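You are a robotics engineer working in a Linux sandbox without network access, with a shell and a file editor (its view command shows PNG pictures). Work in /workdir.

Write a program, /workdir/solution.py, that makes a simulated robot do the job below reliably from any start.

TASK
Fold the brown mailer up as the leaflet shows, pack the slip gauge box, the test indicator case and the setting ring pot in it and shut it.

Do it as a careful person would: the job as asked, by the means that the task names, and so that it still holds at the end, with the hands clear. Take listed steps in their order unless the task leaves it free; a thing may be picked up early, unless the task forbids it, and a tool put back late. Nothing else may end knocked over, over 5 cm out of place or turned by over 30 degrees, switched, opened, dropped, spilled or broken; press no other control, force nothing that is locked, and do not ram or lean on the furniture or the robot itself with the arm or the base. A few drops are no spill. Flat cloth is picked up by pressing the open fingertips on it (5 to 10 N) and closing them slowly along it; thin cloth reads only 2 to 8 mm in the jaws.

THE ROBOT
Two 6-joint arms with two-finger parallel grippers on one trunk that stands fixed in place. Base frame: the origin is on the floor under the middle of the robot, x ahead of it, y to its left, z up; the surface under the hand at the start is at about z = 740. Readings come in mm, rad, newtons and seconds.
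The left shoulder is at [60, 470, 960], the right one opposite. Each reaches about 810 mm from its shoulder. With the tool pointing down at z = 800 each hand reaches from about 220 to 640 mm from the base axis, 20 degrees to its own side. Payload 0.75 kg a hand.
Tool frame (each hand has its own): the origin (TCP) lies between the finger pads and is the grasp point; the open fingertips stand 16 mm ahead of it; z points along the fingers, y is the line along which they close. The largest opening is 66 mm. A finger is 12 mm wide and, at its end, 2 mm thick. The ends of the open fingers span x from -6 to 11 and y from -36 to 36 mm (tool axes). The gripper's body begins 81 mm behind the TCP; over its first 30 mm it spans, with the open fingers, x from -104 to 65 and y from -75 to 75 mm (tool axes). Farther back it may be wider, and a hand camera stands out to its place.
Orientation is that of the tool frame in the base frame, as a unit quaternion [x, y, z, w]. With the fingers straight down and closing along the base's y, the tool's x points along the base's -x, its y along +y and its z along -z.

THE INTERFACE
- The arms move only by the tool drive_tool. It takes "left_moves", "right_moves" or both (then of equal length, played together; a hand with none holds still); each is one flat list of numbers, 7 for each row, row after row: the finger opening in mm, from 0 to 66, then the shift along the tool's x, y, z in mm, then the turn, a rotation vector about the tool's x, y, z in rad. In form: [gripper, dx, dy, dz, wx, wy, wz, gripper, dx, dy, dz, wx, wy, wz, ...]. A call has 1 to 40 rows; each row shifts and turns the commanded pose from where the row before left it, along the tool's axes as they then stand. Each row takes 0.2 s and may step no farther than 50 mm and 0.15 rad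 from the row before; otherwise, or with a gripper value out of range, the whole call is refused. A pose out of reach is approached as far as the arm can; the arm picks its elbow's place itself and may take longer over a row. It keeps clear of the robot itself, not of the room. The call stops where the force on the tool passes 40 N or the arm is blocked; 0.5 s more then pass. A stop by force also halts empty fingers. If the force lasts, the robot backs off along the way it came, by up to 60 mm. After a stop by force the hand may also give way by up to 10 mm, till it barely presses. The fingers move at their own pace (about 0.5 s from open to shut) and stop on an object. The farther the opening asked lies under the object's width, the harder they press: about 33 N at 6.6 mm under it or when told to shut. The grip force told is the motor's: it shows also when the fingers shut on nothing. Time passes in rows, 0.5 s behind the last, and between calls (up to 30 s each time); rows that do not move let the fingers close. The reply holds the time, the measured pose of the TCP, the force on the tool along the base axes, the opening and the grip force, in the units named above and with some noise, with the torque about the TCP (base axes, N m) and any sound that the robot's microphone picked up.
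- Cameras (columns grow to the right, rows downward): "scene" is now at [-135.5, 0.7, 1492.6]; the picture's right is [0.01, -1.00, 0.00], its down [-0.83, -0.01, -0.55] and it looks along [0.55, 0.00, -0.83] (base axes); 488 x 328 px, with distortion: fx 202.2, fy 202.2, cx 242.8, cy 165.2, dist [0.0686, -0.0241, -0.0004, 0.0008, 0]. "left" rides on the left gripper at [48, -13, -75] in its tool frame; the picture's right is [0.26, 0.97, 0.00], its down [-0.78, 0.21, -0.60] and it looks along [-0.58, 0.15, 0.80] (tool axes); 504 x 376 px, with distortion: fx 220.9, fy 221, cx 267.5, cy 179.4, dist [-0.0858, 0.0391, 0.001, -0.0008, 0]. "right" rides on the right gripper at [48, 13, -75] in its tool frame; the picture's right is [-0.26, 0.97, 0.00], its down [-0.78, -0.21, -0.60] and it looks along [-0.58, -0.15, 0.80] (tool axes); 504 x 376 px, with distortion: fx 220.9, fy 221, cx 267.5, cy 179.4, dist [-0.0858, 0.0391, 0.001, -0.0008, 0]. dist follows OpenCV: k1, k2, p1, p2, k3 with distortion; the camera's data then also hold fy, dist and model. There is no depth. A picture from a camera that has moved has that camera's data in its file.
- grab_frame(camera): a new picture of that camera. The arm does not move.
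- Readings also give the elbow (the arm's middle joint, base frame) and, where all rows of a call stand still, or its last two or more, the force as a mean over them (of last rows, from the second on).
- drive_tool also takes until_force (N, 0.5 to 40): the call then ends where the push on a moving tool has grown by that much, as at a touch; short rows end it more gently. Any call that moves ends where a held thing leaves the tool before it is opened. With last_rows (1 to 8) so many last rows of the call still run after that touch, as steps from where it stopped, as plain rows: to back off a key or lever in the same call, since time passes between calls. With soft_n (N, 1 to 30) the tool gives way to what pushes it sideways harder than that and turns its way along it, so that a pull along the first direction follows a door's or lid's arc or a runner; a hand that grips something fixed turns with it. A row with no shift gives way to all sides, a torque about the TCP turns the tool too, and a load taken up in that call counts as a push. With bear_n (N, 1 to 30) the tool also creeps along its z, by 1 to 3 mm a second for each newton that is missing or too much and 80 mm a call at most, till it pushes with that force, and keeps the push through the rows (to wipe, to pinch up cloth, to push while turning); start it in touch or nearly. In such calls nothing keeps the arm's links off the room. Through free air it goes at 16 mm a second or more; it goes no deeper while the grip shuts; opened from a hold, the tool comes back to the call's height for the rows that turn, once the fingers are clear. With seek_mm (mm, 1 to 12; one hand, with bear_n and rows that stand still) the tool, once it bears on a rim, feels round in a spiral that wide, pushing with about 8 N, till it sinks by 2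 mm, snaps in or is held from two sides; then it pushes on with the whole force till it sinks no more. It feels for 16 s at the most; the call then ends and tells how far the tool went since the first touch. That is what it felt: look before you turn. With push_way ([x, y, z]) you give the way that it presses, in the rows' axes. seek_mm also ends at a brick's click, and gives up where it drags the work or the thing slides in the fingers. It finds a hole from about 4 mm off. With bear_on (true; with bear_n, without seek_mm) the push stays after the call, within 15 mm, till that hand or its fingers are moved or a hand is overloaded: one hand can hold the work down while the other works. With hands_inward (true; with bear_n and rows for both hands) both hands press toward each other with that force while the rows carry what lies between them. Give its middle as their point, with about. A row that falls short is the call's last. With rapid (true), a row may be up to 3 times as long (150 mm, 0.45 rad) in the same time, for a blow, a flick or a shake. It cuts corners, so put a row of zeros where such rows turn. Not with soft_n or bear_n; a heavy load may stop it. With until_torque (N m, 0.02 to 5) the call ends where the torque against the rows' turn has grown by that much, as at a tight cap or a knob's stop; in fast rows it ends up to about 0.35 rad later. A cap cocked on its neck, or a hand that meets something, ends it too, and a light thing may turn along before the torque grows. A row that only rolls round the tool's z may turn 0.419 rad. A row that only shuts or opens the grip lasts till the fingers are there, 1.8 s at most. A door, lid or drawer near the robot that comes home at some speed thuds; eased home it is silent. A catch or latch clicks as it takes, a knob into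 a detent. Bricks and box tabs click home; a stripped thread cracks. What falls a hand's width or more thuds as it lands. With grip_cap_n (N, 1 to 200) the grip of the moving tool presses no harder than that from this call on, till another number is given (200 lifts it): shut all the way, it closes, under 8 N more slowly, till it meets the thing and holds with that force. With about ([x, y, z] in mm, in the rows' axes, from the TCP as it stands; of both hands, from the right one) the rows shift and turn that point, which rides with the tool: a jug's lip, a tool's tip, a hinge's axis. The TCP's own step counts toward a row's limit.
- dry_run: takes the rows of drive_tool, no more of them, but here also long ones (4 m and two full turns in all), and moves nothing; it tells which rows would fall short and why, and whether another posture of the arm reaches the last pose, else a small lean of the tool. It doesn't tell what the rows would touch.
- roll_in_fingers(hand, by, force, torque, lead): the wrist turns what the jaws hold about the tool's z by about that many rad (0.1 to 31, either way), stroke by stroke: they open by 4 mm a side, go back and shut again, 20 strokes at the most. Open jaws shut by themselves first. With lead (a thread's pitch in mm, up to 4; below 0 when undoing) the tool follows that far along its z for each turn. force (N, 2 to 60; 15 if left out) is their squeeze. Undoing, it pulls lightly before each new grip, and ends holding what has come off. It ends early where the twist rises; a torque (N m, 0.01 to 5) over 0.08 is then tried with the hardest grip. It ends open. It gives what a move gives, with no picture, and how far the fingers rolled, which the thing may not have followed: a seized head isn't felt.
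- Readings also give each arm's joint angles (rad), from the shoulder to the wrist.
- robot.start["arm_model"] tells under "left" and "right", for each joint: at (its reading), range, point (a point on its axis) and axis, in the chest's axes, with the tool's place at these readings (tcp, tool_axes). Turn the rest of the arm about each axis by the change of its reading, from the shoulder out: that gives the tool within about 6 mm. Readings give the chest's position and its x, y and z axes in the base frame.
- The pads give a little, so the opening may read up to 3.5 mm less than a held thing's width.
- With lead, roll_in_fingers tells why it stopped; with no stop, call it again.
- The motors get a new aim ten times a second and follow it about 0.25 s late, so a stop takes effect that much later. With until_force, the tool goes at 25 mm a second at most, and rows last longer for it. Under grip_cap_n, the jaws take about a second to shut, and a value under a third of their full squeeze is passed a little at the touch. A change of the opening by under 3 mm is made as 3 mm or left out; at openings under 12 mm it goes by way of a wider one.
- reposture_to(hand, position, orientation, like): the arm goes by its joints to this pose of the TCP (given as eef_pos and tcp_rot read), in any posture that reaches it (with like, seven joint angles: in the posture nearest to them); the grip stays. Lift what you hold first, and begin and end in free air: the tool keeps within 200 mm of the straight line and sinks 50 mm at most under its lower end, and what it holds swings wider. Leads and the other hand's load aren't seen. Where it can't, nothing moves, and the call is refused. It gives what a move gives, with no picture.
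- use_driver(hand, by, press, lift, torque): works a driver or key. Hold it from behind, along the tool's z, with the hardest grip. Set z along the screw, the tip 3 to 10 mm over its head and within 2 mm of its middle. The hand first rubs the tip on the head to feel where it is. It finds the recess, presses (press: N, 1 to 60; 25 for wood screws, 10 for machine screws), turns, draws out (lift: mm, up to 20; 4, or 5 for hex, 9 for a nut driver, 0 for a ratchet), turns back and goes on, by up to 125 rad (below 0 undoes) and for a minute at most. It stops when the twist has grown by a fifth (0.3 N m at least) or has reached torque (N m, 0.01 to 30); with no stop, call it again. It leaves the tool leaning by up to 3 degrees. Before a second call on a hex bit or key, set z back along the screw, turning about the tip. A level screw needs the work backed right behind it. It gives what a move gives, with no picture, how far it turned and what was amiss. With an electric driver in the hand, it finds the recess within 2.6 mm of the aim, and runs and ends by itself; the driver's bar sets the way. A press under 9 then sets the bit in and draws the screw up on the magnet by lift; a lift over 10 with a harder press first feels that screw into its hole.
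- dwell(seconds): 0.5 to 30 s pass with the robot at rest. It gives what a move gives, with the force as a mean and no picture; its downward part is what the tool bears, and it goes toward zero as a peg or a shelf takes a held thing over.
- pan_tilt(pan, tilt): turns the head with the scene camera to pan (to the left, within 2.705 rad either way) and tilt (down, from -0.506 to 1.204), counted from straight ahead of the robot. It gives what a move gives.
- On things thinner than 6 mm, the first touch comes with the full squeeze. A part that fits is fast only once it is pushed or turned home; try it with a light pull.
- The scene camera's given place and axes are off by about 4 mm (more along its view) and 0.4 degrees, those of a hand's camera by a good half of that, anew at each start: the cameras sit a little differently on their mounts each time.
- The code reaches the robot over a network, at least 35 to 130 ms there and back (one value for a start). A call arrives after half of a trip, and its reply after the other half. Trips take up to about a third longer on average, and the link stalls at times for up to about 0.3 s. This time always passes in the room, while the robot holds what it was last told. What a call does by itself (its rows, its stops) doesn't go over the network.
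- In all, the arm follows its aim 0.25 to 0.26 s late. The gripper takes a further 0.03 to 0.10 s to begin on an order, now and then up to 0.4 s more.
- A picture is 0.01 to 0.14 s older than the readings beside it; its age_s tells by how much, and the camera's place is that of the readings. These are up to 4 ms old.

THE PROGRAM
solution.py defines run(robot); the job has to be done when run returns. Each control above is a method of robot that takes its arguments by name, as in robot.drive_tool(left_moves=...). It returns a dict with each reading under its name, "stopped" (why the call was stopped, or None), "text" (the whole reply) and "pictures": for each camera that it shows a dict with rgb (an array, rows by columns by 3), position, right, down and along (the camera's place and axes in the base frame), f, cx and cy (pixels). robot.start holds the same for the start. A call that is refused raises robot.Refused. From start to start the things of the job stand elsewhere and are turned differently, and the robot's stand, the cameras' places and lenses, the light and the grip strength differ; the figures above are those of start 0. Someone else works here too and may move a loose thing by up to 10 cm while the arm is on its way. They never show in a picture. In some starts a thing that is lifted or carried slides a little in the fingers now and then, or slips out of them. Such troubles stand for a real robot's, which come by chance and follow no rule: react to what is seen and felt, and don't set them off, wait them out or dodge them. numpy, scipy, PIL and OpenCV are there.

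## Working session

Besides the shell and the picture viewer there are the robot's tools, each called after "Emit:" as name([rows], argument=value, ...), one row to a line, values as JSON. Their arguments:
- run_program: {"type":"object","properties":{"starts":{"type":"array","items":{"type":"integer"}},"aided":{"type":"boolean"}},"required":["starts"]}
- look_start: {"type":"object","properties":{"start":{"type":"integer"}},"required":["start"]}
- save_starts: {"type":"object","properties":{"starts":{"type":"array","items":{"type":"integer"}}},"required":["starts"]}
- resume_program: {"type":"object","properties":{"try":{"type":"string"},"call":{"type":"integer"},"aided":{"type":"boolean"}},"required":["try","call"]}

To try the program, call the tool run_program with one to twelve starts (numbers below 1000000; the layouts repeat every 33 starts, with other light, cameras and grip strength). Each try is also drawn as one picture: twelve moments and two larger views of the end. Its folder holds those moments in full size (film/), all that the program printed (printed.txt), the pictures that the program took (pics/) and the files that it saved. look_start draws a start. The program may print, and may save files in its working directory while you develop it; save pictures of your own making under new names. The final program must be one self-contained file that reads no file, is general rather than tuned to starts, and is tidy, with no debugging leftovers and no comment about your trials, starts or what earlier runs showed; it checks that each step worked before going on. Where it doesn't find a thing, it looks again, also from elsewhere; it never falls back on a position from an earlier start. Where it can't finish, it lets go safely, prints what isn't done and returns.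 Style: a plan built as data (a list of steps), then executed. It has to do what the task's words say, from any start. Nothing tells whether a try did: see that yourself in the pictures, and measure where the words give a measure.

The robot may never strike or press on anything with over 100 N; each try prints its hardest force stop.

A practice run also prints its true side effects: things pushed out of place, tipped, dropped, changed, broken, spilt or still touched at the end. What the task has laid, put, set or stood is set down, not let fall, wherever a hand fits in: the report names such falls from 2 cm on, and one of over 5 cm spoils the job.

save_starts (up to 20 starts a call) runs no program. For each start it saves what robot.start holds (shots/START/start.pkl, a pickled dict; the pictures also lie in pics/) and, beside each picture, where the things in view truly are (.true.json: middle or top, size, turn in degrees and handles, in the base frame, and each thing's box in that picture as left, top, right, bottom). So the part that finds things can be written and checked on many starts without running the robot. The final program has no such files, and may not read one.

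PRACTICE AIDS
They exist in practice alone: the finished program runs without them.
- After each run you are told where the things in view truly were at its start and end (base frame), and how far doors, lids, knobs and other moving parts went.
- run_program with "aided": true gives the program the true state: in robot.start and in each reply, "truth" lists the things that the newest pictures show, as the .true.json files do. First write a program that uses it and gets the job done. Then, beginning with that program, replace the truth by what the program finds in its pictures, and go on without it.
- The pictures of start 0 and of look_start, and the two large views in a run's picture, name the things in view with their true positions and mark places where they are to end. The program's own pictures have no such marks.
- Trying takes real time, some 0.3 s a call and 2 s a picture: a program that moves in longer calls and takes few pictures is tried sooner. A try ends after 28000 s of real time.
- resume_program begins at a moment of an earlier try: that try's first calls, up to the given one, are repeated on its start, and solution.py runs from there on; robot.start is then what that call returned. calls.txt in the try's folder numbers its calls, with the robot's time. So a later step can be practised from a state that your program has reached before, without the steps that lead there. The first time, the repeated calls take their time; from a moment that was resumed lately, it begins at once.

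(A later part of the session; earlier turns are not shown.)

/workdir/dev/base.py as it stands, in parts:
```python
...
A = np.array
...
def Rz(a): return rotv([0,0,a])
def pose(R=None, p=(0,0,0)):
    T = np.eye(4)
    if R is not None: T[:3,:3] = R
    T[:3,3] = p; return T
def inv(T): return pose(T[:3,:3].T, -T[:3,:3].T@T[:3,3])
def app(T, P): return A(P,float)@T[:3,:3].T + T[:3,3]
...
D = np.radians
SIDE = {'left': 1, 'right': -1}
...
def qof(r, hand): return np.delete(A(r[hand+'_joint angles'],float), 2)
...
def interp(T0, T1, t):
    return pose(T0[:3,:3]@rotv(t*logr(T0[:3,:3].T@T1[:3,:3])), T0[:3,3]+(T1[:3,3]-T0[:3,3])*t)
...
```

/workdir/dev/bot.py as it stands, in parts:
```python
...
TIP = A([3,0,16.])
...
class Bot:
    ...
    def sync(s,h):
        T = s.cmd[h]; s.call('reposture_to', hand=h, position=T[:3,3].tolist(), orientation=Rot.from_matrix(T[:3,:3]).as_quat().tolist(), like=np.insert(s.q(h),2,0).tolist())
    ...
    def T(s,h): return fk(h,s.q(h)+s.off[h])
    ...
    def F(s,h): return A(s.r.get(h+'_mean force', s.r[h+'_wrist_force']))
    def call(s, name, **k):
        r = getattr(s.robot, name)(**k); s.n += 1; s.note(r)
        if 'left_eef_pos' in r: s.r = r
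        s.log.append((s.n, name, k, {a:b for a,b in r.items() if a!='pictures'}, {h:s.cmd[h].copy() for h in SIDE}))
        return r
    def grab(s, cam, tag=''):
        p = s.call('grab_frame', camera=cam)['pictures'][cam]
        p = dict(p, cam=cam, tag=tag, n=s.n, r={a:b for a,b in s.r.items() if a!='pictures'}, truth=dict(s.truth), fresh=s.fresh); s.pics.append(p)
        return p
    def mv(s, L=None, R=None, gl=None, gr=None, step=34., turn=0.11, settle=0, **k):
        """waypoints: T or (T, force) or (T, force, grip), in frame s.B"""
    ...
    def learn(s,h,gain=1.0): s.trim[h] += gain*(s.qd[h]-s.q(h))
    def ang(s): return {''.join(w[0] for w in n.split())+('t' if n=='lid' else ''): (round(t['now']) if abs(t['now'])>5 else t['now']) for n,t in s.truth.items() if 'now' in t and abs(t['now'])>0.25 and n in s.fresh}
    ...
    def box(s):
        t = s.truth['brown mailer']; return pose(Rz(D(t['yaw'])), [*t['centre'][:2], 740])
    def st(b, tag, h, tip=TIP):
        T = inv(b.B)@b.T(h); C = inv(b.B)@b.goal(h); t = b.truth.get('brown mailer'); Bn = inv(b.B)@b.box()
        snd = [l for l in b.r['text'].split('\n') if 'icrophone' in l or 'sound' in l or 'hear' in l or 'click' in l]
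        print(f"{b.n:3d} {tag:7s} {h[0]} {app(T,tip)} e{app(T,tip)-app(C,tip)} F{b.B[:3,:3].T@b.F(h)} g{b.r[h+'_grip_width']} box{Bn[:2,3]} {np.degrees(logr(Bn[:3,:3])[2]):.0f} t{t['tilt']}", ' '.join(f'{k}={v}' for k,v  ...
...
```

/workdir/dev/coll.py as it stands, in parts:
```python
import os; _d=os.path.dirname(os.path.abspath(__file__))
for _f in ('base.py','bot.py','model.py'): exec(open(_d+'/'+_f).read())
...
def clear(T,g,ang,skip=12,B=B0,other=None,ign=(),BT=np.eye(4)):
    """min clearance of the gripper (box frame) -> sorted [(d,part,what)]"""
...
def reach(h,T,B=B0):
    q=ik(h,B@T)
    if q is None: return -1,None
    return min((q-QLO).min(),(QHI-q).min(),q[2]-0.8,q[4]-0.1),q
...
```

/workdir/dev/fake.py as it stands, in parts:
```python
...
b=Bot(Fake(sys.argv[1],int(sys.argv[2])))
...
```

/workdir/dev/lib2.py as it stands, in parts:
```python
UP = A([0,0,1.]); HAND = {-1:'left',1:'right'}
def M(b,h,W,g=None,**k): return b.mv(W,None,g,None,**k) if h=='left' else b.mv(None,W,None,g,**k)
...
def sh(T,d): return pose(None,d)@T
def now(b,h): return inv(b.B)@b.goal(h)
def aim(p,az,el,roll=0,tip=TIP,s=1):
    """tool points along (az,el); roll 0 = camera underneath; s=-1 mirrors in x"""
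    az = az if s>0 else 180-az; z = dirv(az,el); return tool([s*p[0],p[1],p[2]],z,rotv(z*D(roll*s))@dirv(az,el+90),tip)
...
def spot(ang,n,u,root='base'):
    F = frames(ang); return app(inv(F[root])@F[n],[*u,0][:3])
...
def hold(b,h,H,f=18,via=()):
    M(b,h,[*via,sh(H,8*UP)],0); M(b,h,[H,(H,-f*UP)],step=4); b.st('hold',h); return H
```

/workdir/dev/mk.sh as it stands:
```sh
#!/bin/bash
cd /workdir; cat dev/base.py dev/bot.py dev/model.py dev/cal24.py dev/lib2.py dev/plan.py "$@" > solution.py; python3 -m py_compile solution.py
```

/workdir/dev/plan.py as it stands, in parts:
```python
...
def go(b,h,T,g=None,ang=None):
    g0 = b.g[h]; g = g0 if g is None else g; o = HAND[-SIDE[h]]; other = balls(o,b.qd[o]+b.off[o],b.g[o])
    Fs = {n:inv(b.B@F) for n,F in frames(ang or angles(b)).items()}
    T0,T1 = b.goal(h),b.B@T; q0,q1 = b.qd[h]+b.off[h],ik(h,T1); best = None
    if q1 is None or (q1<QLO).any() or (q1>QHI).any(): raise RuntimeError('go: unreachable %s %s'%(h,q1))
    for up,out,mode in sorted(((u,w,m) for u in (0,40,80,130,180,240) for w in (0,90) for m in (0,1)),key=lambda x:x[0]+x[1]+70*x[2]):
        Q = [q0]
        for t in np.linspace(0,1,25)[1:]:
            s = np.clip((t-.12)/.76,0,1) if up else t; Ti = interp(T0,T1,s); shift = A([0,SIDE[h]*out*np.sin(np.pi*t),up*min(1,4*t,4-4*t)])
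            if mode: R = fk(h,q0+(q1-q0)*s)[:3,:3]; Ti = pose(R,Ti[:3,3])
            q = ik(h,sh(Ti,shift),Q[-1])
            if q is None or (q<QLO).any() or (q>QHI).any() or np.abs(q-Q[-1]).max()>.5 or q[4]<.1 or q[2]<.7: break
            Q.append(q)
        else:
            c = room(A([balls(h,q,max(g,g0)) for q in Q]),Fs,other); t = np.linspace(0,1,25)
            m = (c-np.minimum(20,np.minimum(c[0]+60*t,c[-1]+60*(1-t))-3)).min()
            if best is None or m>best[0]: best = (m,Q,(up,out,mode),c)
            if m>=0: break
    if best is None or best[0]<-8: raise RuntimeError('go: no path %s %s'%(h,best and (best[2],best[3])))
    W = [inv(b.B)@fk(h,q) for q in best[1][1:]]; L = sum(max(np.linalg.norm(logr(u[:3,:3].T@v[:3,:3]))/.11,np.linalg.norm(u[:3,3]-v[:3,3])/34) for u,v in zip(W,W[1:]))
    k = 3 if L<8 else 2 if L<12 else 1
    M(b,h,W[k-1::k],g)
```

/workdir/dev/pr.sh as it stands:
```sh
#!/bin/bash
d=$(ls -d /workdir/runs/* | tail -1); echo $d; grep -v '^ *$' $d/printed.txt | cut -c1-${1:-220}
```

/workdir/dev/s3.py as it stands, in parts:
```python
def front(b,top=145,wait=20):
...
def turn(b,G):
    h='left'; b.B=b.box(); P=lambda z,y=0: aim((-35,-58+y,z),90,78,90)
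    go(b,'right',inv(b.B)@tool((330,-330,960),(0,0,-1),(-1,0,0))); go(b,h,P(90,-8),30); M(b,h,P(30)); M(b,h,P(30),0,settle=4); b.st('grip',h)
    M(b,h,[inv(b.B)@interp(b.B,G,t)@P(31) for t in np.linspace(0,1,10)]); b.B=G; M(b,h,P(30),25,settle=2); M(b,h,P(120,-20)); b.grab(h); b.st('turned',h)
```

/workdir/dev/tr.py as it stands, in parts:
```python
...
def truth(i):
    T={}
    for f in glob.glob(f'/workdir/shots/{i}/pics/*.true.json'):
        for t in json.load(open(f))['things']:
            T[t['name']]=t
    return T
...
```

View /tmp/m.png

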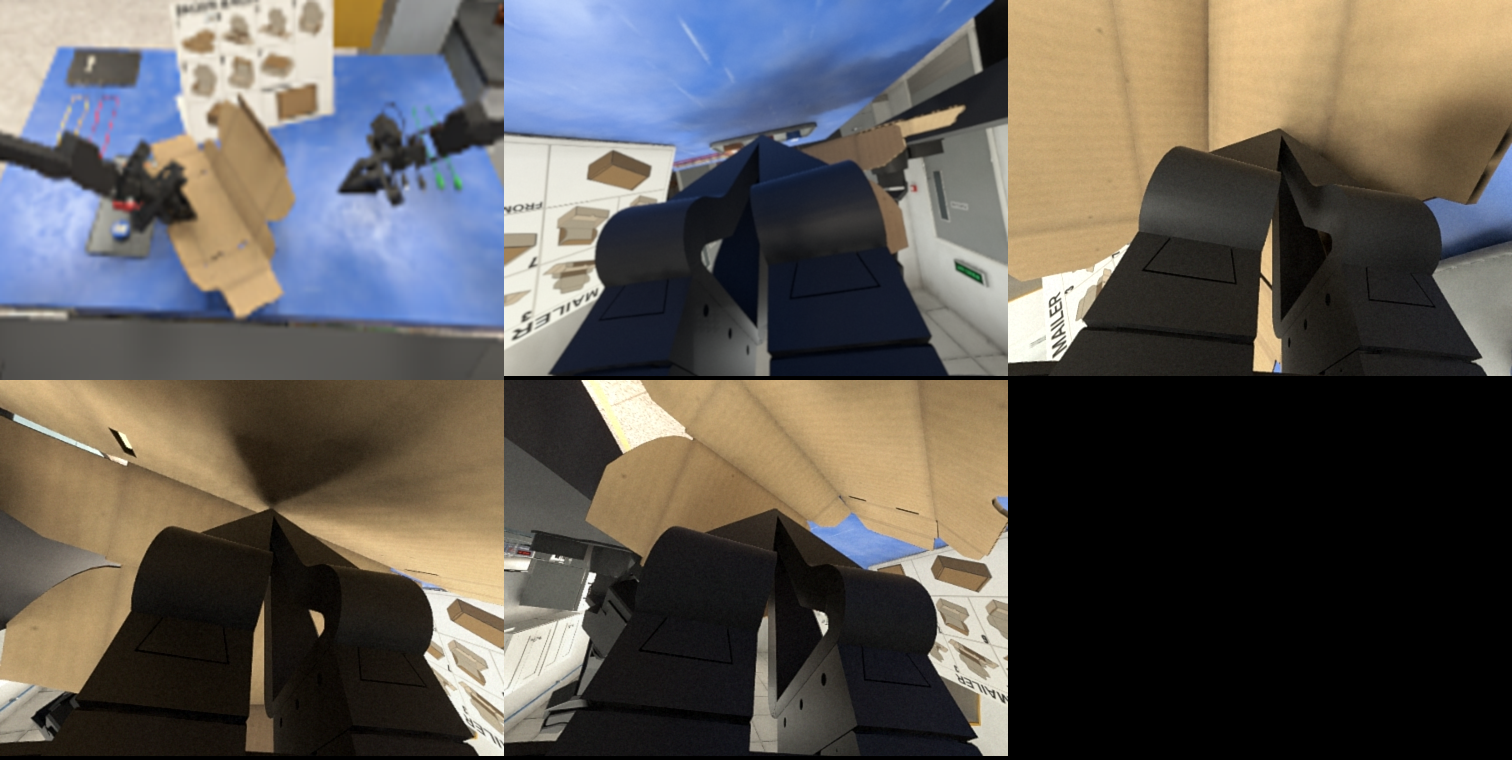

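```bash
cd /workdir && cat > dev/e23.py <<'EOF'
def main(b):
    b.grab('left'); b.B = b.box(); h='left'
    def d(g,dz,n=1):
        r=b.call('drive_tool',left_moves=[g,0,0,dz,0,0,0]*n); t=b.truth['brown mailer']
        print(g,dz,app(inv(b.B)@b.T(h),TIP),b.F(h),r['left_grip_width'],r['left_gripper_force'],t['centre'],t['tilt'],b.ang(),[l for l in r['text'].split('\n') if 'held' in l or 'hold' in l])
    d(0,0)
    for i in range(5): d(0,-10)
    d(0,-20); b.grab('left'); d(4,0); d(8,0); d(20,0); b.grab('left')
EOF
dev/mk.sh dev/e23.py
```

```text
(no output)
```

Emit:
resume_program(try="037_start24", call=73, aided=true)

```text
start 24: the program ran to its end; ended at 140 s after 13 calls; force stops 0; side effects: parcel is still touched; picture: runs/039_start24/film.png
truly, at the start (base frame, mm): brown mailer middle [348.0, -96.0, 741.0], turned -87.0 degrees; slip gauge box middle [553.0, 241.0, 754.0], turned -89.0 degrees; brown mailer inside top [352.0, -96.0, 743.0], turned -87.0 degrees; test indicator case middle [473.0, 246.0, 754.0], turned -98.0 degrees; setting ring pot middle [395.0, 250.0, 754.0], turned -93.0 degrees; outgoing tray middle [473.0, 246.0, 747.0], turned -93.0 degrees; red banana plug middle [552.0, 345.0, 746.0], turned -90.0 degrees; red banana plug middle [552.0, 385.0, 746.0], turned -90.0 degrees; yellow banana plug middle [552.0, 430.0, 746.0], turned -90.0 degrees; brown mailer front wall middle [265.0, -99.0, 741.0], turned to 0.0 degrees (shut 90.0, open 0.0); brown mailer left front ear middle [261.0, 20.0, 741.0], turned to -0.0 degrees (shut 90.0, open 0.0); brown mailer left outer wall middle [342.0, 29.0, 741.0], turned to -0.0 degrees (shut 90.0, open 0.0); brown mailer left inner wall middle [340.0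, 88.0, 741.0], turned to 0.0 degrees (shut 90.0, open 0.0); brown mailer left wall top middle [341.0, 59.0, 741.0], turned to 0.0 degrees (shut 90.0, open 0.0); brown mailer right front ear middle [272.0, -219.0, 741.0], turned to -0.0 degrees (shut 90.0, open 0.0); brown mailer back wall middle [431.0, -92.0, 741.0], turned to -0.0 degrees (shut 90.0, open 0.0)
truly, at the end (base frame, mm): brown mailer middle [396.0, 6.0, 741.0], turned -150.0 degrees; slip gauge box middle [553.0, 241.0, 754.0], turned -89.0 degrees; brown mailer inside top [398.0, 2.0, 743.0], turned -150.0 degrees; setting ring pot middle [395.0, 250.0, 754.0], turned -93.0 degrees; brown mailer front wall middle [356.0, 75.0, 753.0], turned to 26.9 degrees (shut 90.0, open 0.0); brown mailer left front ear middle [461.0, 134.0, 753.0], turned to 0.0 degrees (shut 90.0, open 0.0); brown mailer back wall middle [428.0, -50.0, 767.0], turned to 73.8 degrees (shut 90.0, open 0.0); brown mailer left outer wall middle [505.0, 68.0, 742.0], turned to 0.1 degrees (shut 90.0, open 0.0); brown mailer right front ear middle [253.0, 14.0, 753.0], turned to 0.0 degrees (shut 90.0, open 0.0); brown mailer right outer wall middle [288.0, -57.0, 742.0], turned to 0.1 degrees (shut 90.0, open 0.0); brown mailer left wall top middle [531.0, 83.0, 742.0], turned to 0.2 degrees (shut 90.0, open 0.0); brown mailer right lid wing middle [348.0, -123.0, 846.0], turned to 0.2 degrees (shut 90.0, open 0.0); brown mailer left back ear middle [532.0, 10.0, 766.0], turned to -0.3 degrees (shut 90.0, open 0.0); brown mailer lid middle [440.0, -69.0, 845.0], turned to -0.3 degrees (shut 90.0, open 0.0); brown mailer right back ear middle [325.0, -109.0, 766.0], turned to -0.3 degrees (shut 90.0, open 0.0); brown mailer right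 wall top middle [262.0, -72.0, 742.0], turned to 0.2 degrees (shut 90.0, open 0.0)
truly, parts that move: brown mailer front wall turns from 90 (shut) to 0 (open) degrees: 0 at the start, 0 to 29.9 on the way, 26.9 at the end; brown mailer left front ear turns from 90 (shut) to 0 (open) degrees: -0 at the start, -0 to -0 on the way, 0 at the end; brown mailer left outer wall turns from 90 (shut) to 0 (open) degrees: -0 at the start, -0 to 0.6 on the way, 0.1 at the end; brown mailer left inner wall turns from 90 (shut) to 0 (open) degrees: 0 at the start, 0 to 0 on the way, 0 at the end; brown mailer left wall top turns from 90 (shut) to 0 (open) degrees: 0 at the start, 0 to 0.2 on the way, 0.2 at the end; brown mailer right front ear turns from 90 (shut) to 0 (open) degrees: -0 at the start, -0 to -0 on the way, 0 at the end; brown mailer back wall turns from 90 (shut) to 0 (open) degrees: -0 at the start, -0 to 134.3 on the way, 73.8 at the end; brown mailer tuck flap turns from 90 (shut) to 0 (open) degrees: 49.9 at the start, 40.4 to 49.9 on the way, 40.4 at the end
```

```bash
cd /workdir && dev/pr.sh
```

```text
/workdir/runs/039_start24
0 0 [  0.8 -28.1   2.5] [ 0.5 -1.5 20.6] 0.0 17.2 [422.0, -45.0, 741.0] 0 {'fw': 30, 'bw': 78, 'lt': -0.5, 'tf': 40, 'rbe': -0.3, 'lbe': -0.3} []
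0 -10 [  1.3 -35.5   2.5] [ 4.2 -6.8 13.7] 0.0 17.9 [418.0, -39.0, 741.0] 0 {'fw': 30, 'bw': 77, 'lt': -0.5, 'tf': 40, 'rbe': -0.3, 'lbe': -0.3} []
0 -10 [  1.1 -46.    2.5] [ 3.7 -6.2 11.7] 0.0 17.6 [412.0, -30.0, 741.0] 0 {'fw': 30, 'bw': 76, 'lt': -0.4, 'tf': 40, 'rbe': -0.3, 'lbe': -0.3} []
0 -10 [  0.3 -57.    2.4] [ 3.  -5.5  8.3] 0.0 17.2 [407.0, -20.0, 741.0] 0 {'fw': 30, 'bw': 75, 'lt': -0.3, 'tf': 40, 'rbe': -0.3, 'lbe': -0.3} []
0 -10 [ -0.9 -67.5   2.5] [ 2.7 -4.5  3.9] 0.0 17.8 [403.0, -10.0, 741.0] 0 {'fw': 30, 'bw': 74, 'lt': -0.3, 'rbe': -0.3, 'lbe': -0.3} []
0 -10 [ -2.8 -78.    3.5] [ 2.2 -3.8  2.7] 0.0 16.9 [399.0, -1.0, 741.0] 0 {'fw': 30, 'bw': 74, 'lt': -0.3, 'rbe': -0.3, 'lbe': -0.3} []
0 -20 [ -9.6 -97.3   8. ] [ 2.  -2.5 -3.3] 0.0 17.4 [397.0, 5.0, 741.0] 0 {'fw': 30, 'bw': 74, 'lt': -0.3, 'rbe': -0.3, 'lbe': -0.3} []
4 0 [ -9.5 -97.9   8.3] [ 0.1 -0.1 -0.4] 3.9 0.1 [397.0, 5.0, 741.0] 0 {'fw': 30, 'bw': 74, 'lt': -0.3, 'rbe': -0.3, 'lbe': -0.3} []
8 0 [ -9.  -98.9   7.5] [ 0.4 -0.3 -0.2] 8.2 0.1 [397.0, 5.0, 741.0] 0 {'fw': 29, 'bw': 74, 'lt': -0.3, 'rbe': -0.3, 'lbe': -0.3} []
20 0 [ -8.1 -96.9  10.3] [ 0.1 -0.4  2.4] 19.5 0.1 [396.0, 6.0, 741.0] 0 {'fw': 27, 'bw': 74, 'lt': -0.3, 'rbe': -0.3, 'lbe': -0.3} []
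```

```bash
cd /workdir && python3 - <<'EOF'
import pickle,numpy as np
L=pickle.load(open('runs/037_start24/log.pkl','rb'))['log']
rows=np.round(np.reshape(L[18][2]['left_moves'],(-1,7)),4); print(L[18][0],rows.round(2))
open('dev/e23.py','w').write(f'''ROWS={rows.tolist()}
def main(b):
    b.grab('left'); b.B = b.box(); h='left'
    def d(rows):
        r=b.call('drive_tool',left_moves=[x for w in rows for x in w]); t=b.truth['brown mailer']
        print(app(inv(b.B)@b.T(h),TIP),b.F(h),r['left_grip_width'],r['left_gripper_force'],t['centre'],t['tilt'],b.ang())
    d(ROWS[:-3]); d([ROWS[-3]]); b.grab('left')
    for g in (4,8,20,40): d([[g,0,0,0,0,0,0]])
    b.grab('left')
''')
EOF
dev/mk.sh dev/e23.py
```

```text
19 [[ 0.000e+00 -5.480e+00 -2.945e+01 -1.031e+01  6.000e-02 -1.000e-02
   1.000e-02]
 [ 0.000e+00 -8.500e-01 -7.520e+00 -2.000e+00  2.000e-02 -0.000e+00
  -0.000e+00]
 [ 0.000e+00 -1.250e+00 -7.080e+00 -1.970e+00  1.000e-02 -0.000e+00
   0.000e+00]
 [ 0.000e+00 -1.190e+00 -7.050e+00 -1.960e+00  1.000e-02 -0.000e+00
   0.000e+00]
 [ 0.000e+00 -1.180e+00 -7.070e+00 -1.950e+00  1.000e-02 -0.000e+00
   0.000e+00]
 [ 0.000e+00 -2.400e-01  7.680e+00 -3.302e+01 -1.000e-02  0.000e+00
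  -0.000e+00]
 [ 0.000e+00 -5.000e-02  1.980e+00 -3.210e+01 -0.000e+00  0.000e+00
   1.000e-02]
 [ 0.000e+00 -3.500e-01  1.510e+00 -3.202e+01 -0.000e+00 -0.000e+00
  -0.000e+00]
 [ 0.000e+00 -4.200e-01  1.360e+00 -3.194e+01 -0.000e+00 -0.000e+00
  -0.000e+00]]
```

Emit:
resume_program(try="037_start24", call=73, aided=true)

```text
start 24: the program ran to its end; ended at 138 s after 9 calls; force stops 0; side effects: parcel is still touched; parcel front is still touched; picture: runs/040_start24/film.png
truly, at the start (base frame, mm): brown mailer middle [348.0, -96.0, 741.0], turned -87.0 degrees; slip gauge box middle [553.0, 241.0, 754.0], turned -89.0 degrees; brown mailer inside top [352.0, -96.0, 743.0], turned -87.0 degrees; test indicator case middle [473.0, 246.0, 754.0], turned -98.0 degrees; setting ring pot middle [395.0, 250.0, 754.0], turned -93.0 degrees; outgoing tray middle [473.0, 246.0, 747.0], turned -93.0 degrees; red banana plug middle [552.0, 345.0, 746.0], turned -90.0 degrees; red banana plug middle [552.0, 385.0, 746.0], turned -90.0 degrees; yellow banana plug middle [552.0, 430.0, 746.0], turned -90.0 degrees; brown mailer front wall middle [265.0, -99.0, 741.0], turned to 0.0 degrees (shut 90.0, open 0.0); brown mailer left front ear middle [261.0, 20.0, 741.0], turned to -0.0 degrees (shut 90.0, open 0.0); brown mailer left outer wall middle [342.0, 29.0, 741.0], turned to -0.0 degrees (shut 90.0, open 0.0); brown mailer left inner wall middle [340.0, 88.0, 741.0], turned to 0.0 degrees (shut 90.0, open 0.0); brown mailer left wall top middle [341.0, 59.0, 741.0], turned to 0.0 degrees (shut 90.0, open 0.0); brown mailer right front ear middle [272.0, -219.0, 741.0], turned to -0.0 degrees (shut 90.0, open 0.0); brown mailer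 back wall middle [431.0, -92.0, 741.0], turned to -0.0 degrees (shut 90.0, open 0.0)
truly, at the end (base frame, mm): brown mailer middle [406.0, 17.0, 764.0], turned -150.0 degrees; slip gauge box middle [553.0, 241.0, 754.0], turned -89.0 degrees; brown mailer inside top [408.0, 14.0, 765.0], turned -150.0 degrees; test indicator case middle [473.0, 246.0, 754.0], turned -98.0 degrees; setting ring pot middle [395.0, 250.0, 754.0], turned -93.0 degrees; brown mailer front wall middle [366.0, 85.0, 783.0], turned to 20.3 degrees (shut 90.0, open 0.0); brown mailer back wall middle [439.0, -41.0, 781.0], turned to 73.9 degrees (shut 90.0, open 0.0); brown mailer left outer wall middle [514.0, 80.0, 769.0], turned to 0.2 degrees (shut 90.0, open 0.0); brown mailer left front ear middle [469.0, 145.0, 788.0], turned to 0.0 degrees (shut 90.0, open 0.0); brown mailer right outer wall middle [298.0, -46.0, 759.0], turned to 0.4 degrees (shut 90.0, open 0.0); brown mailer right front ear middle [263.0, 25.0, 778.0], turned to 0.0 degrees (shut 90.0, open 0.0); brown mailer lid middle [453.0, -70.0, 856.0], turned to -0.5 degrees (shut 90.0, open 0.0); brown mailer right lid wing middle [361.0, -124.0, 852.0], turned to 0.2 degrees (shut 90.0, open 0.0); brown mailer left back ear middle [542.0, 20.0, 785.0], turned to -0.3 degrees (shut 90.0, open 0.0); brown mailer right back ear middle [335.0, -100.0, 775.0], turned to -0.3 degrees (shut 90.0, open 0.0); brown mailer left wall top middle [540.0, 95.0, 770.0], turned to 0.2 degrees (shut 90.0, open 0.0)
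truly, parts that move: brown mailer front wall turns from 90 (shut) to 0 (open) degrees: 0 at the start, 0 to 29.9 on the way, 20.3 at the end; brown mailer left front ear turns from 90 (shut) to 0 (open) degrees: -0 at the start, -0 to -0 on the way, 0 at the end; brown mailer left outer wall turns from 90 (shut) to 0 (open) degrees: -0 at the start, -0 to 0.2 on the way, 0.2 at the end; brown mailer left inner wall turns from 90 (shut) to 0 (open) degrees: 0 at the start, 0 to 0 on the way, 0 at the end; brown mailer left wall top turns from 90 (shut) to 0 (open) degrees: 0 at the start, 0 to 0.2 on the way, 0.2 at the end; brown mailer right front ear turns from 90 (shut) to 0 (open) degrees: -0 at the start, -0 to -0 on the way, 0 at the end; brown mailer back wall turns from 90 (shut) to 0 (open) degrees: -0 at the start, -0 to 78 on the way, 73.9 at the end; brown mailer right lid wing turns from 90 (shut) to 0 (open) degrees: 0.2 at the start, 0.2 to 0.2 on the way, 0.2 at the end
```

```bash
cd /workdir && dev/pr.sh
```

```text
/workdir/runs/040_start24
[ -6.7 -49.9  23.1] [ 2.5 -1.6 -2.7] 0.0 17.3 [417.0, -22.0, 759.0] 6 {'fw': 23, 'bw': 76, 'lt': -0.5, 'row': 0.5, 'tf': 40, 'rbe': -0.3, 'lbe': -0.3}
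[-13.9 -73.4  45.6] [ 2.9 -2.6 -3.2] 0.0 17.1 [411.0, 2.0, 781.0] 6 {'fw': 22, 'bw': 76, 'lt': -0.5, 'row': 0.5, 'rbe': -0.3, 'lbe': -0.3}
[-13.3 -75.6  43.9] [ 0.3  0.1 -0.5] 4.3 0.6 [409.0, 6.0, 777.0] 7 {'fw': 21, 'bw': 75, 'lt': -0.5, 'row': 0.4, 'rbe': -0.3, 'lbe': -0.3}
[-13.4 -75.6  43.9] [ 0.1  0.  -0.5] 8.2 0.2 [408.0, 7.0, 775.0] 8 {'fw': 21, 'bw': 75, 'lt': -0.5, 'row': 0.4, 'rbe': -0.3, 'lbe': -0.3}
[-13.6 -75.2  44.2] [ 0.8 -0.1 -0.3] 20.3 0.2 [408.0, 11.0, 771.0] 8 {'fw': 21, 'bw': 74, 'lt': -0.5, 'row': 0.4, 'rbe': -0.3, 'lbe': -0.3}
[-13.9 -74.9  44.6] [ 0.2 -0.  -0.5] 40.6 0.0 [406.0, 17.0, 764.0] 8 {'fw': 20, 'bw': 74, 'lt': -0.5, 'row': 0.4, 'rbe': -0.3, 'lbe': -0.3}
```

```bash
cd /workdir
cat > dev/e24.py <<'EOF'
def main(b):
    b.sync('left'); b.sync('right'); b.grab('right'); b.B = b.box(); h='left'
    go(b,'right',aim((80,20,25),170,55),0)
    for el,roll,f in ((42,-90,10),(42,-90,14),(42,-90,18),(42,-90,24),(55,-90,18),(55,-90,26),(42,-45,18),(42,-45,26),(42,0,22),(42,0,32),(58,0,32),(48,-170,24),(48,-170,32)):
        H=aim((0,-10,3),70,el,roll); go(b,h,sh(H,25*UP),0); M(b,h,sh(H,8*UP)); M(b,h,[H,(H,-f*UP)],step=4); b.call('dwell',seconds=3); F=b.F(h); z=app(inv(b.B)@b.T(h),TIP)[2]
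        M(b,h,[H,sh(H,25*UP)]); t=b.truth['brown mailer']; stuck=t['centre'][2]>742 or t['tilt']>0
        print(el,roll,f,F,round(z,1),t['centre'],t['tilt'],'STUCK' if stuck else '')
        if stuck:
            K=aim((80,20,3),170,55); M(b,'right',[K,(K,-12*UP)],step=5); M(b,h,sh(H,50*UP)); M(b,'right',[K,sh(K,25*UP)]); print('  ->',b.F(h),b.truth['brown mailer']['centre'])
        b.B=b.box()
EOF
dev/mk.sh dev/e24.py; python3 dev/fake.py 027_start24 8 419 -45 -149
```

```text
ok 70 calls []
```

Emit:
resume_program(try="027_start24", call=22, aided=true)

```text
start 24: the program ran to its end; ended at 213 s after 73 calls; force stops 0; side effects: none; picture: runs/041_start24/film.png
truly, at the start (base frame, mm): brown mailer middle [348.0, -96.0, 741.0], turned -87.0 degrees; slip gauge box middle [553.0, 241.0, 754.0], turned -89.0 degrees; brown mailer inside top [352.0, -96.0, 743.0], turned -87.0 degrees; test indicator case middle [473.0, 246.0, 754.0], turned -98.0 degrees; setting ring pot middle [395.0, 250.0, 754.0], turned -93.0 degrees; outgoing tray middle [473.0, 246.0, 747.0], turned -93.0 degrees; red banana plug middle [552.0, 345.0, 746.0], turned -90.0 degrees; red banana plug middle [552.0, 385.0, 746.0], turned -90.0 degrees; yellow banana plug middle [552.0, 430.0, 746.0], turned -90.0 degrees; brown mailer front wall middle [265.0, -99.0, 741.0], turned to 0.0 degrees (shut 90.0, open 0.0); brown mailer left front ear middle [261.0, 20.0, 741.0], turned to -0.0 degrees (shut 90.0, open 0.0); brown mailer left outer wall middle [342.0, 29.0, 741.0], turned to -0.0 degrees (shut 90.0, open 0.0); brown mailer left inner wall middle [340.0, 88.0, 741.0], turned to 0.0 degrees (shut 90.0, open 0.0); brown mailer left wall top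 middle [341.0, 59.0, 741.0], turned to 0.0 degrees (shut 90.0, open 0.0); brown mailer right front ear middle [272.0, -219.0, 741.0], turned to -0.0 degrees (shut 90.0, open 0.0); brown mailer back wall middle [431.0, -92.0, 741.0], turned to -0.0 degrees (shut 90.0, open 0.0)
truly, at the end (base frame, mm): brown mailer middle [430.0, -33.0, 741.0], turned -151.0 degrees; slip gauge box middle [553.0, 241.0, 754.0], turned -89.0 degrees; brown mailer inside top [432.0, -36.0, 743.0], turned -151.0 degrees; test indicator case middle [473.0, 246.0, 754.0], turned -98.0 degrees; setting ring pot middle [395.0, 250.0, 754.0], turned -93.0 degrees; brown mailer right outer wall middle [321.0, -93.0, 743.0], turned to 2.3 degrees (shut 90.0, open 0.0); brown mailer front wall middle [390.0, 40.0, 742.0], turned to 0.5 degrees (shut 90.0, open 0.0); brown mailer right back ear middle [365.0, -162.0, 742.0], turned to 2.0 degrees (shut 90.0, open 0.0); brown mailer right wall top middle [295.0, -108.0, 744.0], turned to 0.9 degrees (shut 90.0, open 0.0); brown mailer right inner wall middle [269.0, -122.0, 746.0], turned to 1.0 degrees (shut 90.0, open 0.0); brown mailer back wall middle [470.0, -105.0, 742.0], turned to 0.2 degrees (shut 90.0, open 0.0); brown mailer right front ear middle [286.0, -19.0, 743.0], turned to 4.0 degrees (shut 90.0, open 0.0); brown mailer left outer wall middle [539.0, 28.0, 742.0], turned to 0.6 degrees (shut 90.0, open 0.0); brown mailer left front ear middle [495.0, 97.0, 742.0], turned to -0.0 degrees (shut 90.0, open 0.0); brown mailer right lid wing middle [418.0, -229.0, 742.0], turned to 1.3 degrees (shut 90.0, open 0.0); brown mailer left wall top middle [565.0, 43.0, 742.0], turned to 0.7 degrees (shut 90.0, open 0.0)
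truly, parts that move: brown mailer front wall turns from 90 (shut) to 0 (open) degrees: 0 at the start, -2.8 to 0.5 on the way, 0.5 at the end; brown mailer left front ear turns from 90 (shut) to 0 (open) degrees: -0 at the start, -0 to -0 on the way, -0 at the end; brown mailer left outer wall turns from 90 (shut) to 0 (open) degrees: -0 at the start, -0 to 0.7 on the way, 0.6 at the end; brown mailer left inner wall turns from 90 (shut) to 0 (open) degrees: 0 at the start, 0 to 0 on the way, 0 at the end; brown mailer left wall top turns from 90 (shut) to 0 (open) degrees: 0 at the start, 0 to 0.7 on the way, 0.7 at the end; brown mailer right front ear turns from 90 (shut) to 0 (open) degrees: -0 at the start, -0 to 16.4 on the way, 4 at the end; brown mailer back wall turns from 90 (shut) to 0 (open) degrees: -0 at the start, -0 to 2.7 on the way, 0.2 at the end; brown mailer tuck flap turns from 90 (shut) to 0 (open) degrees: 0 at the start, 0 to 0 on the way, 0 at the end
```

```bash
cd /workdir && dev/pr.sh
```

```text
/workdir/runs/041_start24
42 -90 10 [ 0.4 -1.  13.5] 2.7 [419.0, -45.0, 742.0] 0 
42 -90 14 [ 0.  -0.5 16.5] 2.6 [419.0, -45.0, 742.0] 0 
42 -90 18 [ 1.4 -3.3 19.1] 2.4 [419.0, -45.0, 742.0] 0 
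42 -90 24 [ 0.1 -0.5 26.2] 2.3 [418.0, -45.0, 762.0] 7 STUCK
  -> [ 1.7 -2.9 -3.6] [419.0, -42.0, 787.0]
55 -90 18 [ 2.4 -1.7 21. ] 1.9 [429.0, -31.0, 742.0] 0 
55 -90 26 [ 1.2 -1.6 26.9] 1.9 [429.0, -31.0, 742.0] 0 
42 -45 18 [ 1.4 -2.3 20.6] 5.4 [429.0, -31.0, 741.0] 0 
42 -45 26 [ 3.5 -5.3 25.9] 5.2 [429.0, -31.0, 741.0] 0 
42 0 22 [ 0.5 -0.6 26.6] 6.4 [429.0, -31.0, 741.0] 0 
42 0 32 [ 0.3 -0.4 35.2] 6.1 [429.0, -31.0, 741.0] 0 
58 0 32 [ 2.5 -2.9 33. ] 4.5 [429.0, -31.0, 741.0] 0 
48 -170 24 [ 1.4 -1.1 26.8] 5.3 [430.0, -32.0, 741.0] 0 
48 -170 32 [ 0.7 -2.5 31.2] 5.0 [430.0, -33.0, 741.0] 0 
```

```bash
cd /workdir; cat > /tmp/c1.py <<'EOF'
exec(open('/workdir/dev/coll.py').read().replace('os.path.dirname(os.path.abspath(__file__))',"'/workdir/dev'"))
B=pose(Rz(D(-149)),[419,-46,740])
res=[]
for p in ((0,-30,4),(-50,-30,4),(-85,-30,4),(85,-30,4),(-120,-20,4)):
  res=[]
  for az in (30,45,60,75,115,130,145):
    for el in (32,38,45,52):
      for roll in (0,-45,45,180,135,-135):
        T=aim(p,az,el,roll); m,q=reach('left',T,B)
        if m<.12: continue
        top=0
        for a in range(115,156,5):
            c=min(x for x in clear(T,0,dict(bw=a,tuck=50,fw=25),B=B,skip=25) if not(x[1][0]=='f' and x[2] in('table','base','fw','low','lwt','row','rwt','lfe','rfe')))
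            if c[0]<5: break
            top=a
        res.append((top,az,el,roll,round(float(m),2),c[1:]))
  print(p,*sorted(res)[::-1][:5],sep='\n  ')
EOF
time python3 /tmp/c1.py
```

```text
(0, -30, 4)
  (120, 130, 45, 180, 0.34, ('cam', 'tuck'))
  (120, 115, 45, 180, 0.24, ('cam', 'tuck'))
  (120, 115, 45, -135, 0.23, ('cam', 'tuck'))
  (120, 75, 45, 180, 0.21, ('cam', 'tuck'))
  (120, 75, 45, 135, 0.21, ('cam', 'tuck'))
(-50, -30, 4)
  (120, 130, 45, 180, 0.35, ('body', 'tuck'))
  (120, 115, 45, 180, 0.17, ('cam', 'tuck'))
  (120, 115, 45, -135, 0.16, ('cam', 'tuck'))
  (120, 75, 45, 180, 0.28, ('cam', 'tuck'))
  (120, 75, 45, 135, 0.28, ('cam', 'tuck'))
(-85, -30, 4)
  (135, 45, 38, 0, 0.15, ('rail', 'tuck'))
  (125, 60, 45, 180, 0.28, ('cam', 'llw'))
  (125, 60, 38, 45, 0.24, ('block', 'tuck'))
  (125, 45, 38, 45, 0.15, ('rail', 'llw'))
  (125, 45, 38, -45, 0.14, ('rail', 'tuck'))
(85, -30, 4)
  (120, 60, 45, 180, 0.31, ('cam', 'tuck'))
  (115, 115, 52, 45, 0.37, ('rail', 'tuck'))
  (115, 115, 52, -135, 0.36, ('rail', 'tuck'))
  (115, 60, 52, 180, 0.31, ('cam', 'tuck'))
  (115, 60, 52, 135, 0.31, ('cam', 'tuck'))
(-120, -20, 4)
  (140, 60, 38, 45, 0.2, ('fp', 'llw'))
  (140, 60, 38, -45, 0.19, ('fm', 'llw'))
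  (135, 60, 45, 135, 0.21, ('rail', 'tuck'))
  (135, 60, 45, -45, 0.2, ('rail', 'tuck'))
  (135, 60, 38, 0, 0.19, ('rail', 'tuck'))
real	0m9.285s
user	0m8.634s
sys	0m0.269s
```

```bash
cd /workdir && cat > dev/s2.py <<'EOF'
def fix(b,h,n=1):
    for i in range(n): b.learn(h,.8); M(b,h,(now(b,h),b.B[:3,:3].T@b.f[h]),settle=1)
def back(b,top=140,wait=20):
    h='right'; b.B=b.box(); a0=b.now('back wall',21); o=(50,40,0)
    def R(a,r=None,off=0,T=160):
        r=r or np.interp(a,[45,80,115,135],[140,100,50,45]); f=T/r*np.interp(a,[a0,62],[0,1])
        return aim(spot(dict(bw=a),'bw',(-60,56.5+r,-off)),235,np.interp(a,[85,150],[20,60])), f*A([0,-np.sin(D(a)),np.cos(D(a))])
    go(b,'left',aim((-85,-25,50),*o),0); go(b,h,aim((-20,260,45),235,20),0); b.grab(h)
    H=hold(b,'left',aim((-82,-22,5),*o),22)
    M(b,h,[aim((-58,195,36),235,20)]); b.st('under',h)
    for aa in ((30,40,50),(60,70,80),(90,100,110),(120,130),(top,)):
        M(b,h,[R(a) for a in aa]); b.st(f'a{aa[-1]}',h)
    fix(b,h); b.st('fix',h)
    b.call('dwell',seconds=wait); b.st('held',h); b.st('held','left'); b.trim[h]*=0
    M(b,h,[R(a,45,T=160*(a-75)/60) for a in (120,105,90,75)]+[R(65,45,15,0),aim((10,170,90),235,35)]); b.grab(h); b.st('rest',h)
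    b.mv([H,sh(H,50*UP)]); b.st('up','left')
EOF
sed -i "s/T=220/T=180/g; s/P=lambda z,y=0: aim((-35,-58+y,z),90,78,90)/P=lambda z,y=0: aim((-35,-58+y,z),90,78,-90)/" dev/s3.py
cat > dev/e22.py <<'EOF'
def main(b):
    b.sync('left'); b.sync('right'); b.grab('right'); b.B = b.box()
    back(b); front(b); turn(b,pose(Rz(D(-90)),[410,0,740]))
EOF
dev/mk.sh dev/s2.py dev/s3.py dev/e22.py; python3 dev/fake.py 036_start24 32
```

```text
ok 45 calls []
```

Emit:
resume_program(try="036_start24", call=55, aided=true)

```text
start 24: the program ran to its end; ended at 155 s after 26 calls; force stops 1, the hardest at 41 N; side effects: parcel back is still touched; parcel lid is still touched; picture: runs/042_start24/film.png
truly, at the start (base frame, mm): brown mailer middle [348.0, -96.0, 741.0], turned -87.0 degrees; slip gauge box middle [553.0, 241.0, 754.0], turned -89.0 degrees; brown mailer inside top [352.0, -96.0, 743.0], turned -87.0 degrees; test indicator case middle [473.0, 246.0, 754.0], turned -98.0 degrees; setting ring pot middle [395.0, 250.0, 754.0], turned -93.0 degrees; outgoing tray middle [473.0, 246.0, 747.0], turned -93.0 degrees; red banana plug middle [552.0, 345.0, 746.0], turned -90.0 degrees; red banana plug middle [552.0, 385.0, 746.0], turned -90.0 degrees; yellow banana plug middle [552.0, 430.0, 746.0], turned -90.0 degrees; brown mailer front wall middle [265.0, -99.0, 741.0], turned to 0.0 degrees (shut 90.0, open 0.0); brown mailer left front ear middle [261.0, 20.0, 741.0], turned to -0.0 degrees (shut 90.0, open 0.0); brown mailer left outer wall middle [342.0, 29.0, 741.0], turned to -0.0 degrees (shut 90.0, open 0.0); brown mailer left inner wall middle [340.0, 88.0, 741.0], turned to 0.0 degrees (shut 90.0, open 0.0);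 brown mailer left wall top middle [341.0, 59.0, 741.0], turned to 0.0 degrees (shut 90.0, open 0.0); brown mailer right front ear middle [272.0, -219.0, 741.0], turned to -0.0 degrees (shut 90.0, open 0.0); brown mailer back wall middle [431.0, -92.0, 741.0], turned to -0.0 degrees (shut 90.0, open 0.0)
truly, at the end (base frame, mm): brown mailer middle [413.0, -29.0, 741.0], turned -153.0 degrees; slip gauge box middle [553.0, 241.0, 754.0], turned -89.0 degrees; test indicator case middle [473.0, 246.0, 754.0], turned -98.0 degrees; brown mailer right back ear middle [327.0, -119.0, 763.0], turned to -18.8 degrees (shut 90.0, open 0.0); brown mailer right lid wing middle [304.0, -48.0, 804.0], turned to 1.3 degrees (shut 90.0, open 0.0); brown mailer front wall middle [377.0, 41.0, 754.0], turned to 29.6 degrees (shut 90.0, open 0.0); brown mailer right outer wall middle [302.0, -86.0, 742.0], turned to 0.1 degrees (shut 90.0, open 0.0); brown mailer right front ear middle [271.0, -14.0, 754.0], turned to 0.0 degrees (shut 90.0, open 0.0); brown mailer tuck flap middle [368.0, 59.0, 828.0], turned to 50.0 degrees (shut 90.0, open 0.0); brown mailer right wall top middle [275.0, -100.0, 742.0], turned to 0.2 degrees (shut 90.0, open 0.0); brown mailer back wall middle [429.0, -60.0, 757.0], turned to 144.1 degrees (shut 90.0, open 0.0); brown mailer lid middle [399.0, -1.0, 804.0], turned to 1.4 degrees (shut 90.0, open 0.0); brown mailer right inner wall middle [249.0, -113.0, 742.0], turned to -0.0 degrees (shut 90.0, open 0.0); brown mailer left front ear middle [484.0, 95.0, 754.0], turned to 0.0 degrees (shut 90.0, open 0.0); brown mailer left lid wing middle [493.0, 48.0, 805.0], turned to -1.2 degrees (shut 90.0, open 0.0); brown mailer left back ear middle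 [537.0, -11.0, 763.0], turned to -18.8 degrees (shut 90.0, open 0.0)
truly, parts that move: brown mailer front wall turns from 90 (shut) to 0 (open) degrees: 0 at the start, 0 to 29.9 on the way, 29.6 at the end; brown mailer left front ear turns from 90 (shut) to 0 (open) degrees: -0 at the start, -0 to -0 on the way, 0 at the end; brown mailer left outer wall turns from 90 (shut) to 0 (open) degrees: -0 at the start, -0 to 0.6 on the way, 0.2 at the end; brown mailer left inner wall turns from 90 (shut) to 0 (open) degrees: 0 at the start, 0 to 0 on the way, -0 at the end; brown mailer left wall top turns from 90 (shut) to 0 (open) degrees: 0 at the start, 0 to 0.2 on the way, 0.2 at the end; brown mailer right front ear turns from 90 (shut) to 0 (open) degrees: -0 at the start, -0 to -0 on the way, 0 at the end; brown mailer back wall turns from 90 (shut) to 0 (open) degrees: -0 at the start, -0 to 144.2 on the way, 144.1 at the end; brown mailer tuck flap turns from 90 (shut) to 0 (open) degrees: 49.9 at the start, 49.9 to 50 on the way, 50 at the end
```

```bash
cd /workdir && dev/pr.sh
```

```text
/workdir/runs/042_start24
  9 hold    l [-82.  -21.1   5.9] e[0.  0.9 0.9] F[-0.4  2.  24.2] g0.0 box[0. 0.] 0 t0 fw=30 tf=50 lt=0.3 low=0.6 bw=24 
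 10 under   r [-57.5 193.   36.5] e[ 0.5 -2.   0.5] F[ 3.5 -1.4  0.6] g0.0 box[0. 0.] 0 t0 fw=30 tf=50 lt=0.3 low=0.6 bw=24 
 11 a50     r [-61.  146.3 104.5] e[-1.   2.3  1.1] F[-4.2  2.7 -2.5] g0.0 box[0. 0.] 0 t0 fw=30 tf=50 lt=6 low=0.6 bw=49 
 12 a80     r [-59.8  76.5  99.8] e[0.2 1.1 0.1] F[-1.4  1.6  0. ] g0.0 box[0. 0.] 0 t0 fw=30 tf=50 lt=7 low=0.6 bw=77 
 13 a110    r [-59.7  34.5  57.2] e[ 0.3 -3.9  1.5] F[2.5 1.9 3.5] g0.0 box[0. 0.] 0 t0 fw=30 tf=50 lt=4.2 low=0.6 bw=113 
 14 a130    r [-59.3  19.5  41.7] e[ 0.7 -8.4  3.8] F[3.7 0.8 5.1] g0.0 box[0. 0.] 0 t0 fw=30 tf=50 lt=1.7 bw=134 lbe=-0.3 rbe=-0.3 
 15 a140    r [-60.6  18.7  37.6] e[-0.6 -4.3  6. ] F[7.  2.7 9.2] g0.0 box[0. 0.] 0 t0 fw=30 tf=50 lt=1.7 bw=138 lbe=-4.8 rbe=-4.8 
 16 fix     r [-60.6  17.3  36. ] e[-0.6 -5.6  4.4] F[ 6.6  1.3 10.3] g0.0 box[0. 0.] 0 t0 fw=30 tf=50 llw=-1.3 bw=140 lbe=-11 rbe=-11 
 17 held    r [-61.   16.8  34.8] e[-1.  -6.2  3.3] F[ 5.3  1.9 10. ] g0.0 box[0. 0.] 0 t0 fw=30 tf=50 lt=-0.8 llw=-2.9 bw=141 lbe=-14 rbe=-14 
 17 held    l [-82.1 -21.5   5.8] e[-0.1  0.5  0.8] F[ 0.  -0.3 24.9] g0.0 box[0. 0.] 0 t0 fw=30 tf=50 lt=-0.8 llw=-2.9 bw=141 lbe=-14 rbe=-14 
 19 rest    r [  8.9 171.5  90.9] e[-1.1  1.5  0.9] F[-2.9  0.7 -2.5] g0.0 box[0. 0.] 0 t0 fw=30 tf=50 lt=-0.4 llw=-1.2 bw=83 lbe=-0.8 rbe=-0.8 
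 20 up      l [-82.1 -22.7  54.9] e[-0.1 -0.7 -0.1] F[-1.7  6.4 -2.1] g0.0 box[0. 0.] 0 t0 fw=30 tf=50 lt=-0.4 llw=-1.2 bw=83 lbe=-0.8 rbe=-0.8 
ERR RuntimeError('stopped in row 5 (right hand): the force on the tool passed its limit at 41 N (the readings are from after the stop); the commanded pose is now the measured one')
```

```bash
cd /workdir && cat > dev/lg.py <<'EOF'
import pickle,sys,glob,numpy as np
exec(open('/workdir/dev/base.py').read())
run=sys.argv[1]; L=pickle.load(open(glob.glob(f'/workdir/runs/{run}*')[0]+'/log.pkl','rb'))['log']
for n,name,k,r,c in L[int(sys.argv[2])-1:int(sys.argv[3])]:
    t={x['name'].replace('brown mailer ',''):x for x in r.get('truth') or []}
    print(n,name,[(a[0],len(v)//7) for a,v in k.items() if 'moves' in a],*[f"{h[0]} {r.get(h+'_eef_pos')} c{c[h][:3,3]} q{np.round(qof(r,h),1).tolist()}" for h in SIDE if h+'_moves' in k], t.get('brown mailer',{}).get('centre'), {''.join(w[0] for w in a.split()):round(x['now']) for a,x in t.items() if abs(x.get('now',0))>5}, (r.get('stopped') or '')[:30])
EOF
python3 dev/lg.py 042 18 26
```

```text
18 drive_tool [('r', 12)] r [505.2, -210.2, 846.2] c[ 508.3 -209.7  861.7] q[0.2, 0.6, 1.7, 1.3, 1.0, -2.1] [422.0, -45.0, 741.0] {'fw': 30, 'bw': 83, 'tf': 50} 
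19 grab_frame [] [422.0, -45.0, 741.0] {'fw': 30, 'bw': 83, 'tf': 50} 
20 drive_tool [('l', 8)] l [485.0, 27.7, 809.6] c[488.7  23.3 833.6] q[0.6, 0.9, 1.2, 1.1, 0.9, -1.8] [422.0, -45.0, 741.0] {'fw': 30, 'bw': 83, 'tf': 50} 
21 drive_tool [('l', 8)] l [309.3, 79.7, 800.9] c[311.   76.6 813.5] q[0.8, 0.5, 2.2, 2.2, 0.5, -2.6] [422.0, -45.0, 741.0] {'fw': 30, 'bw': 83, 'tf': 50} 
22 drive_tool [('r', 30)] r [324.7, -113.7, 802.6] c[ 324.4 -109.   812.8] q[1.1, 0.4, 2.1, -1.1, 0.5, 1.9] [384.0, -50.0, 742.0] {'fw': 30, 'bw': 128, 'tf': 50} 
23 drive_tool [('l', 2)] l [311.0, 53.6, 763.7] c[314.1  46.5 769.5] q[0.9, 0.6, 2.1, 2.3, 0.5, -2.7] [383.0, -49.0, 741.0] {'fw': 30, 'bw': 127, 'tf': 50} 
24 grab_frame [] [383.0, -49.0, 741.0] {'fw': 30, 'bw': 127, 'tf': 50} 
25 drive_tool [('r', 2)] r [349.2, -89.1, 793.5] c[ 351.  -100.2  771.6] q[1.1, 0.5, 2.0, -1.2, 0.5, 1.9] [411.0, -32.0, 741.0] {'rbe': -6, 'fw': 30, 'tf': 50, 'bw': 141} 
26 drive_tool [('r', 8)] r [350.8, -85.5, 791.6] c[ 338.7 -119.6  737.9] q[1.1, 0.5, 2.0, -1.3, 0.5, 2.0] [413.0, -29.0, 741.0] {'rbe': -19, 'fw': 30, 'tf': 50, 'bw': 144} stopped in row 5 (right hand):
```

```bash
cd /workdir && cat > dev/e25.py <<'EOF'
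def main(b):
    b.B = b.box(); import sys
    go(b,'left',aim((40,-150,50),70,40),0); go(b,'right',aim((115,5,45),165,56,0),0)
EOF
sed -i "s/^    W = \[inv(b.B)@fk(h,q) for q in best/    if DEBUG: print(h,best[2],best[3],file=__import__('sys').stderr)\n&/; 1i DEBUG=0" dev/plan.py
dev/mk.sh dev/e25.py; sed -i 's/^DEBUG=0/DEBUG=1/' solution.py; python3 dev/fake.py 042_start24 19
```

```text
ok 2 calls []left (0, 0, 0) [-92.  -83.  -74.  -65.  -65.8 -58.3 -61.8 -64.2 -64.2 -61.7 -57.5 -52.4 -51.  -46.7 -40.3 -40.9 -40.4 -38.9 -36.4 -33.1 -29.1 -24.6 -19.8 -14.6  -9.1]
right (0, 0, 1) [-92.  -79.5 -70.8 -63.2 -56.5 -66.3 -61.9 -47.  -28.8 -12.1 -15.9 -30.  -24.1 -33.2 -24.4 -29.3 -26.8 -20.4 -15.8 -16.8 -12.3  -2.3   8.8  19.3  27.8]
```

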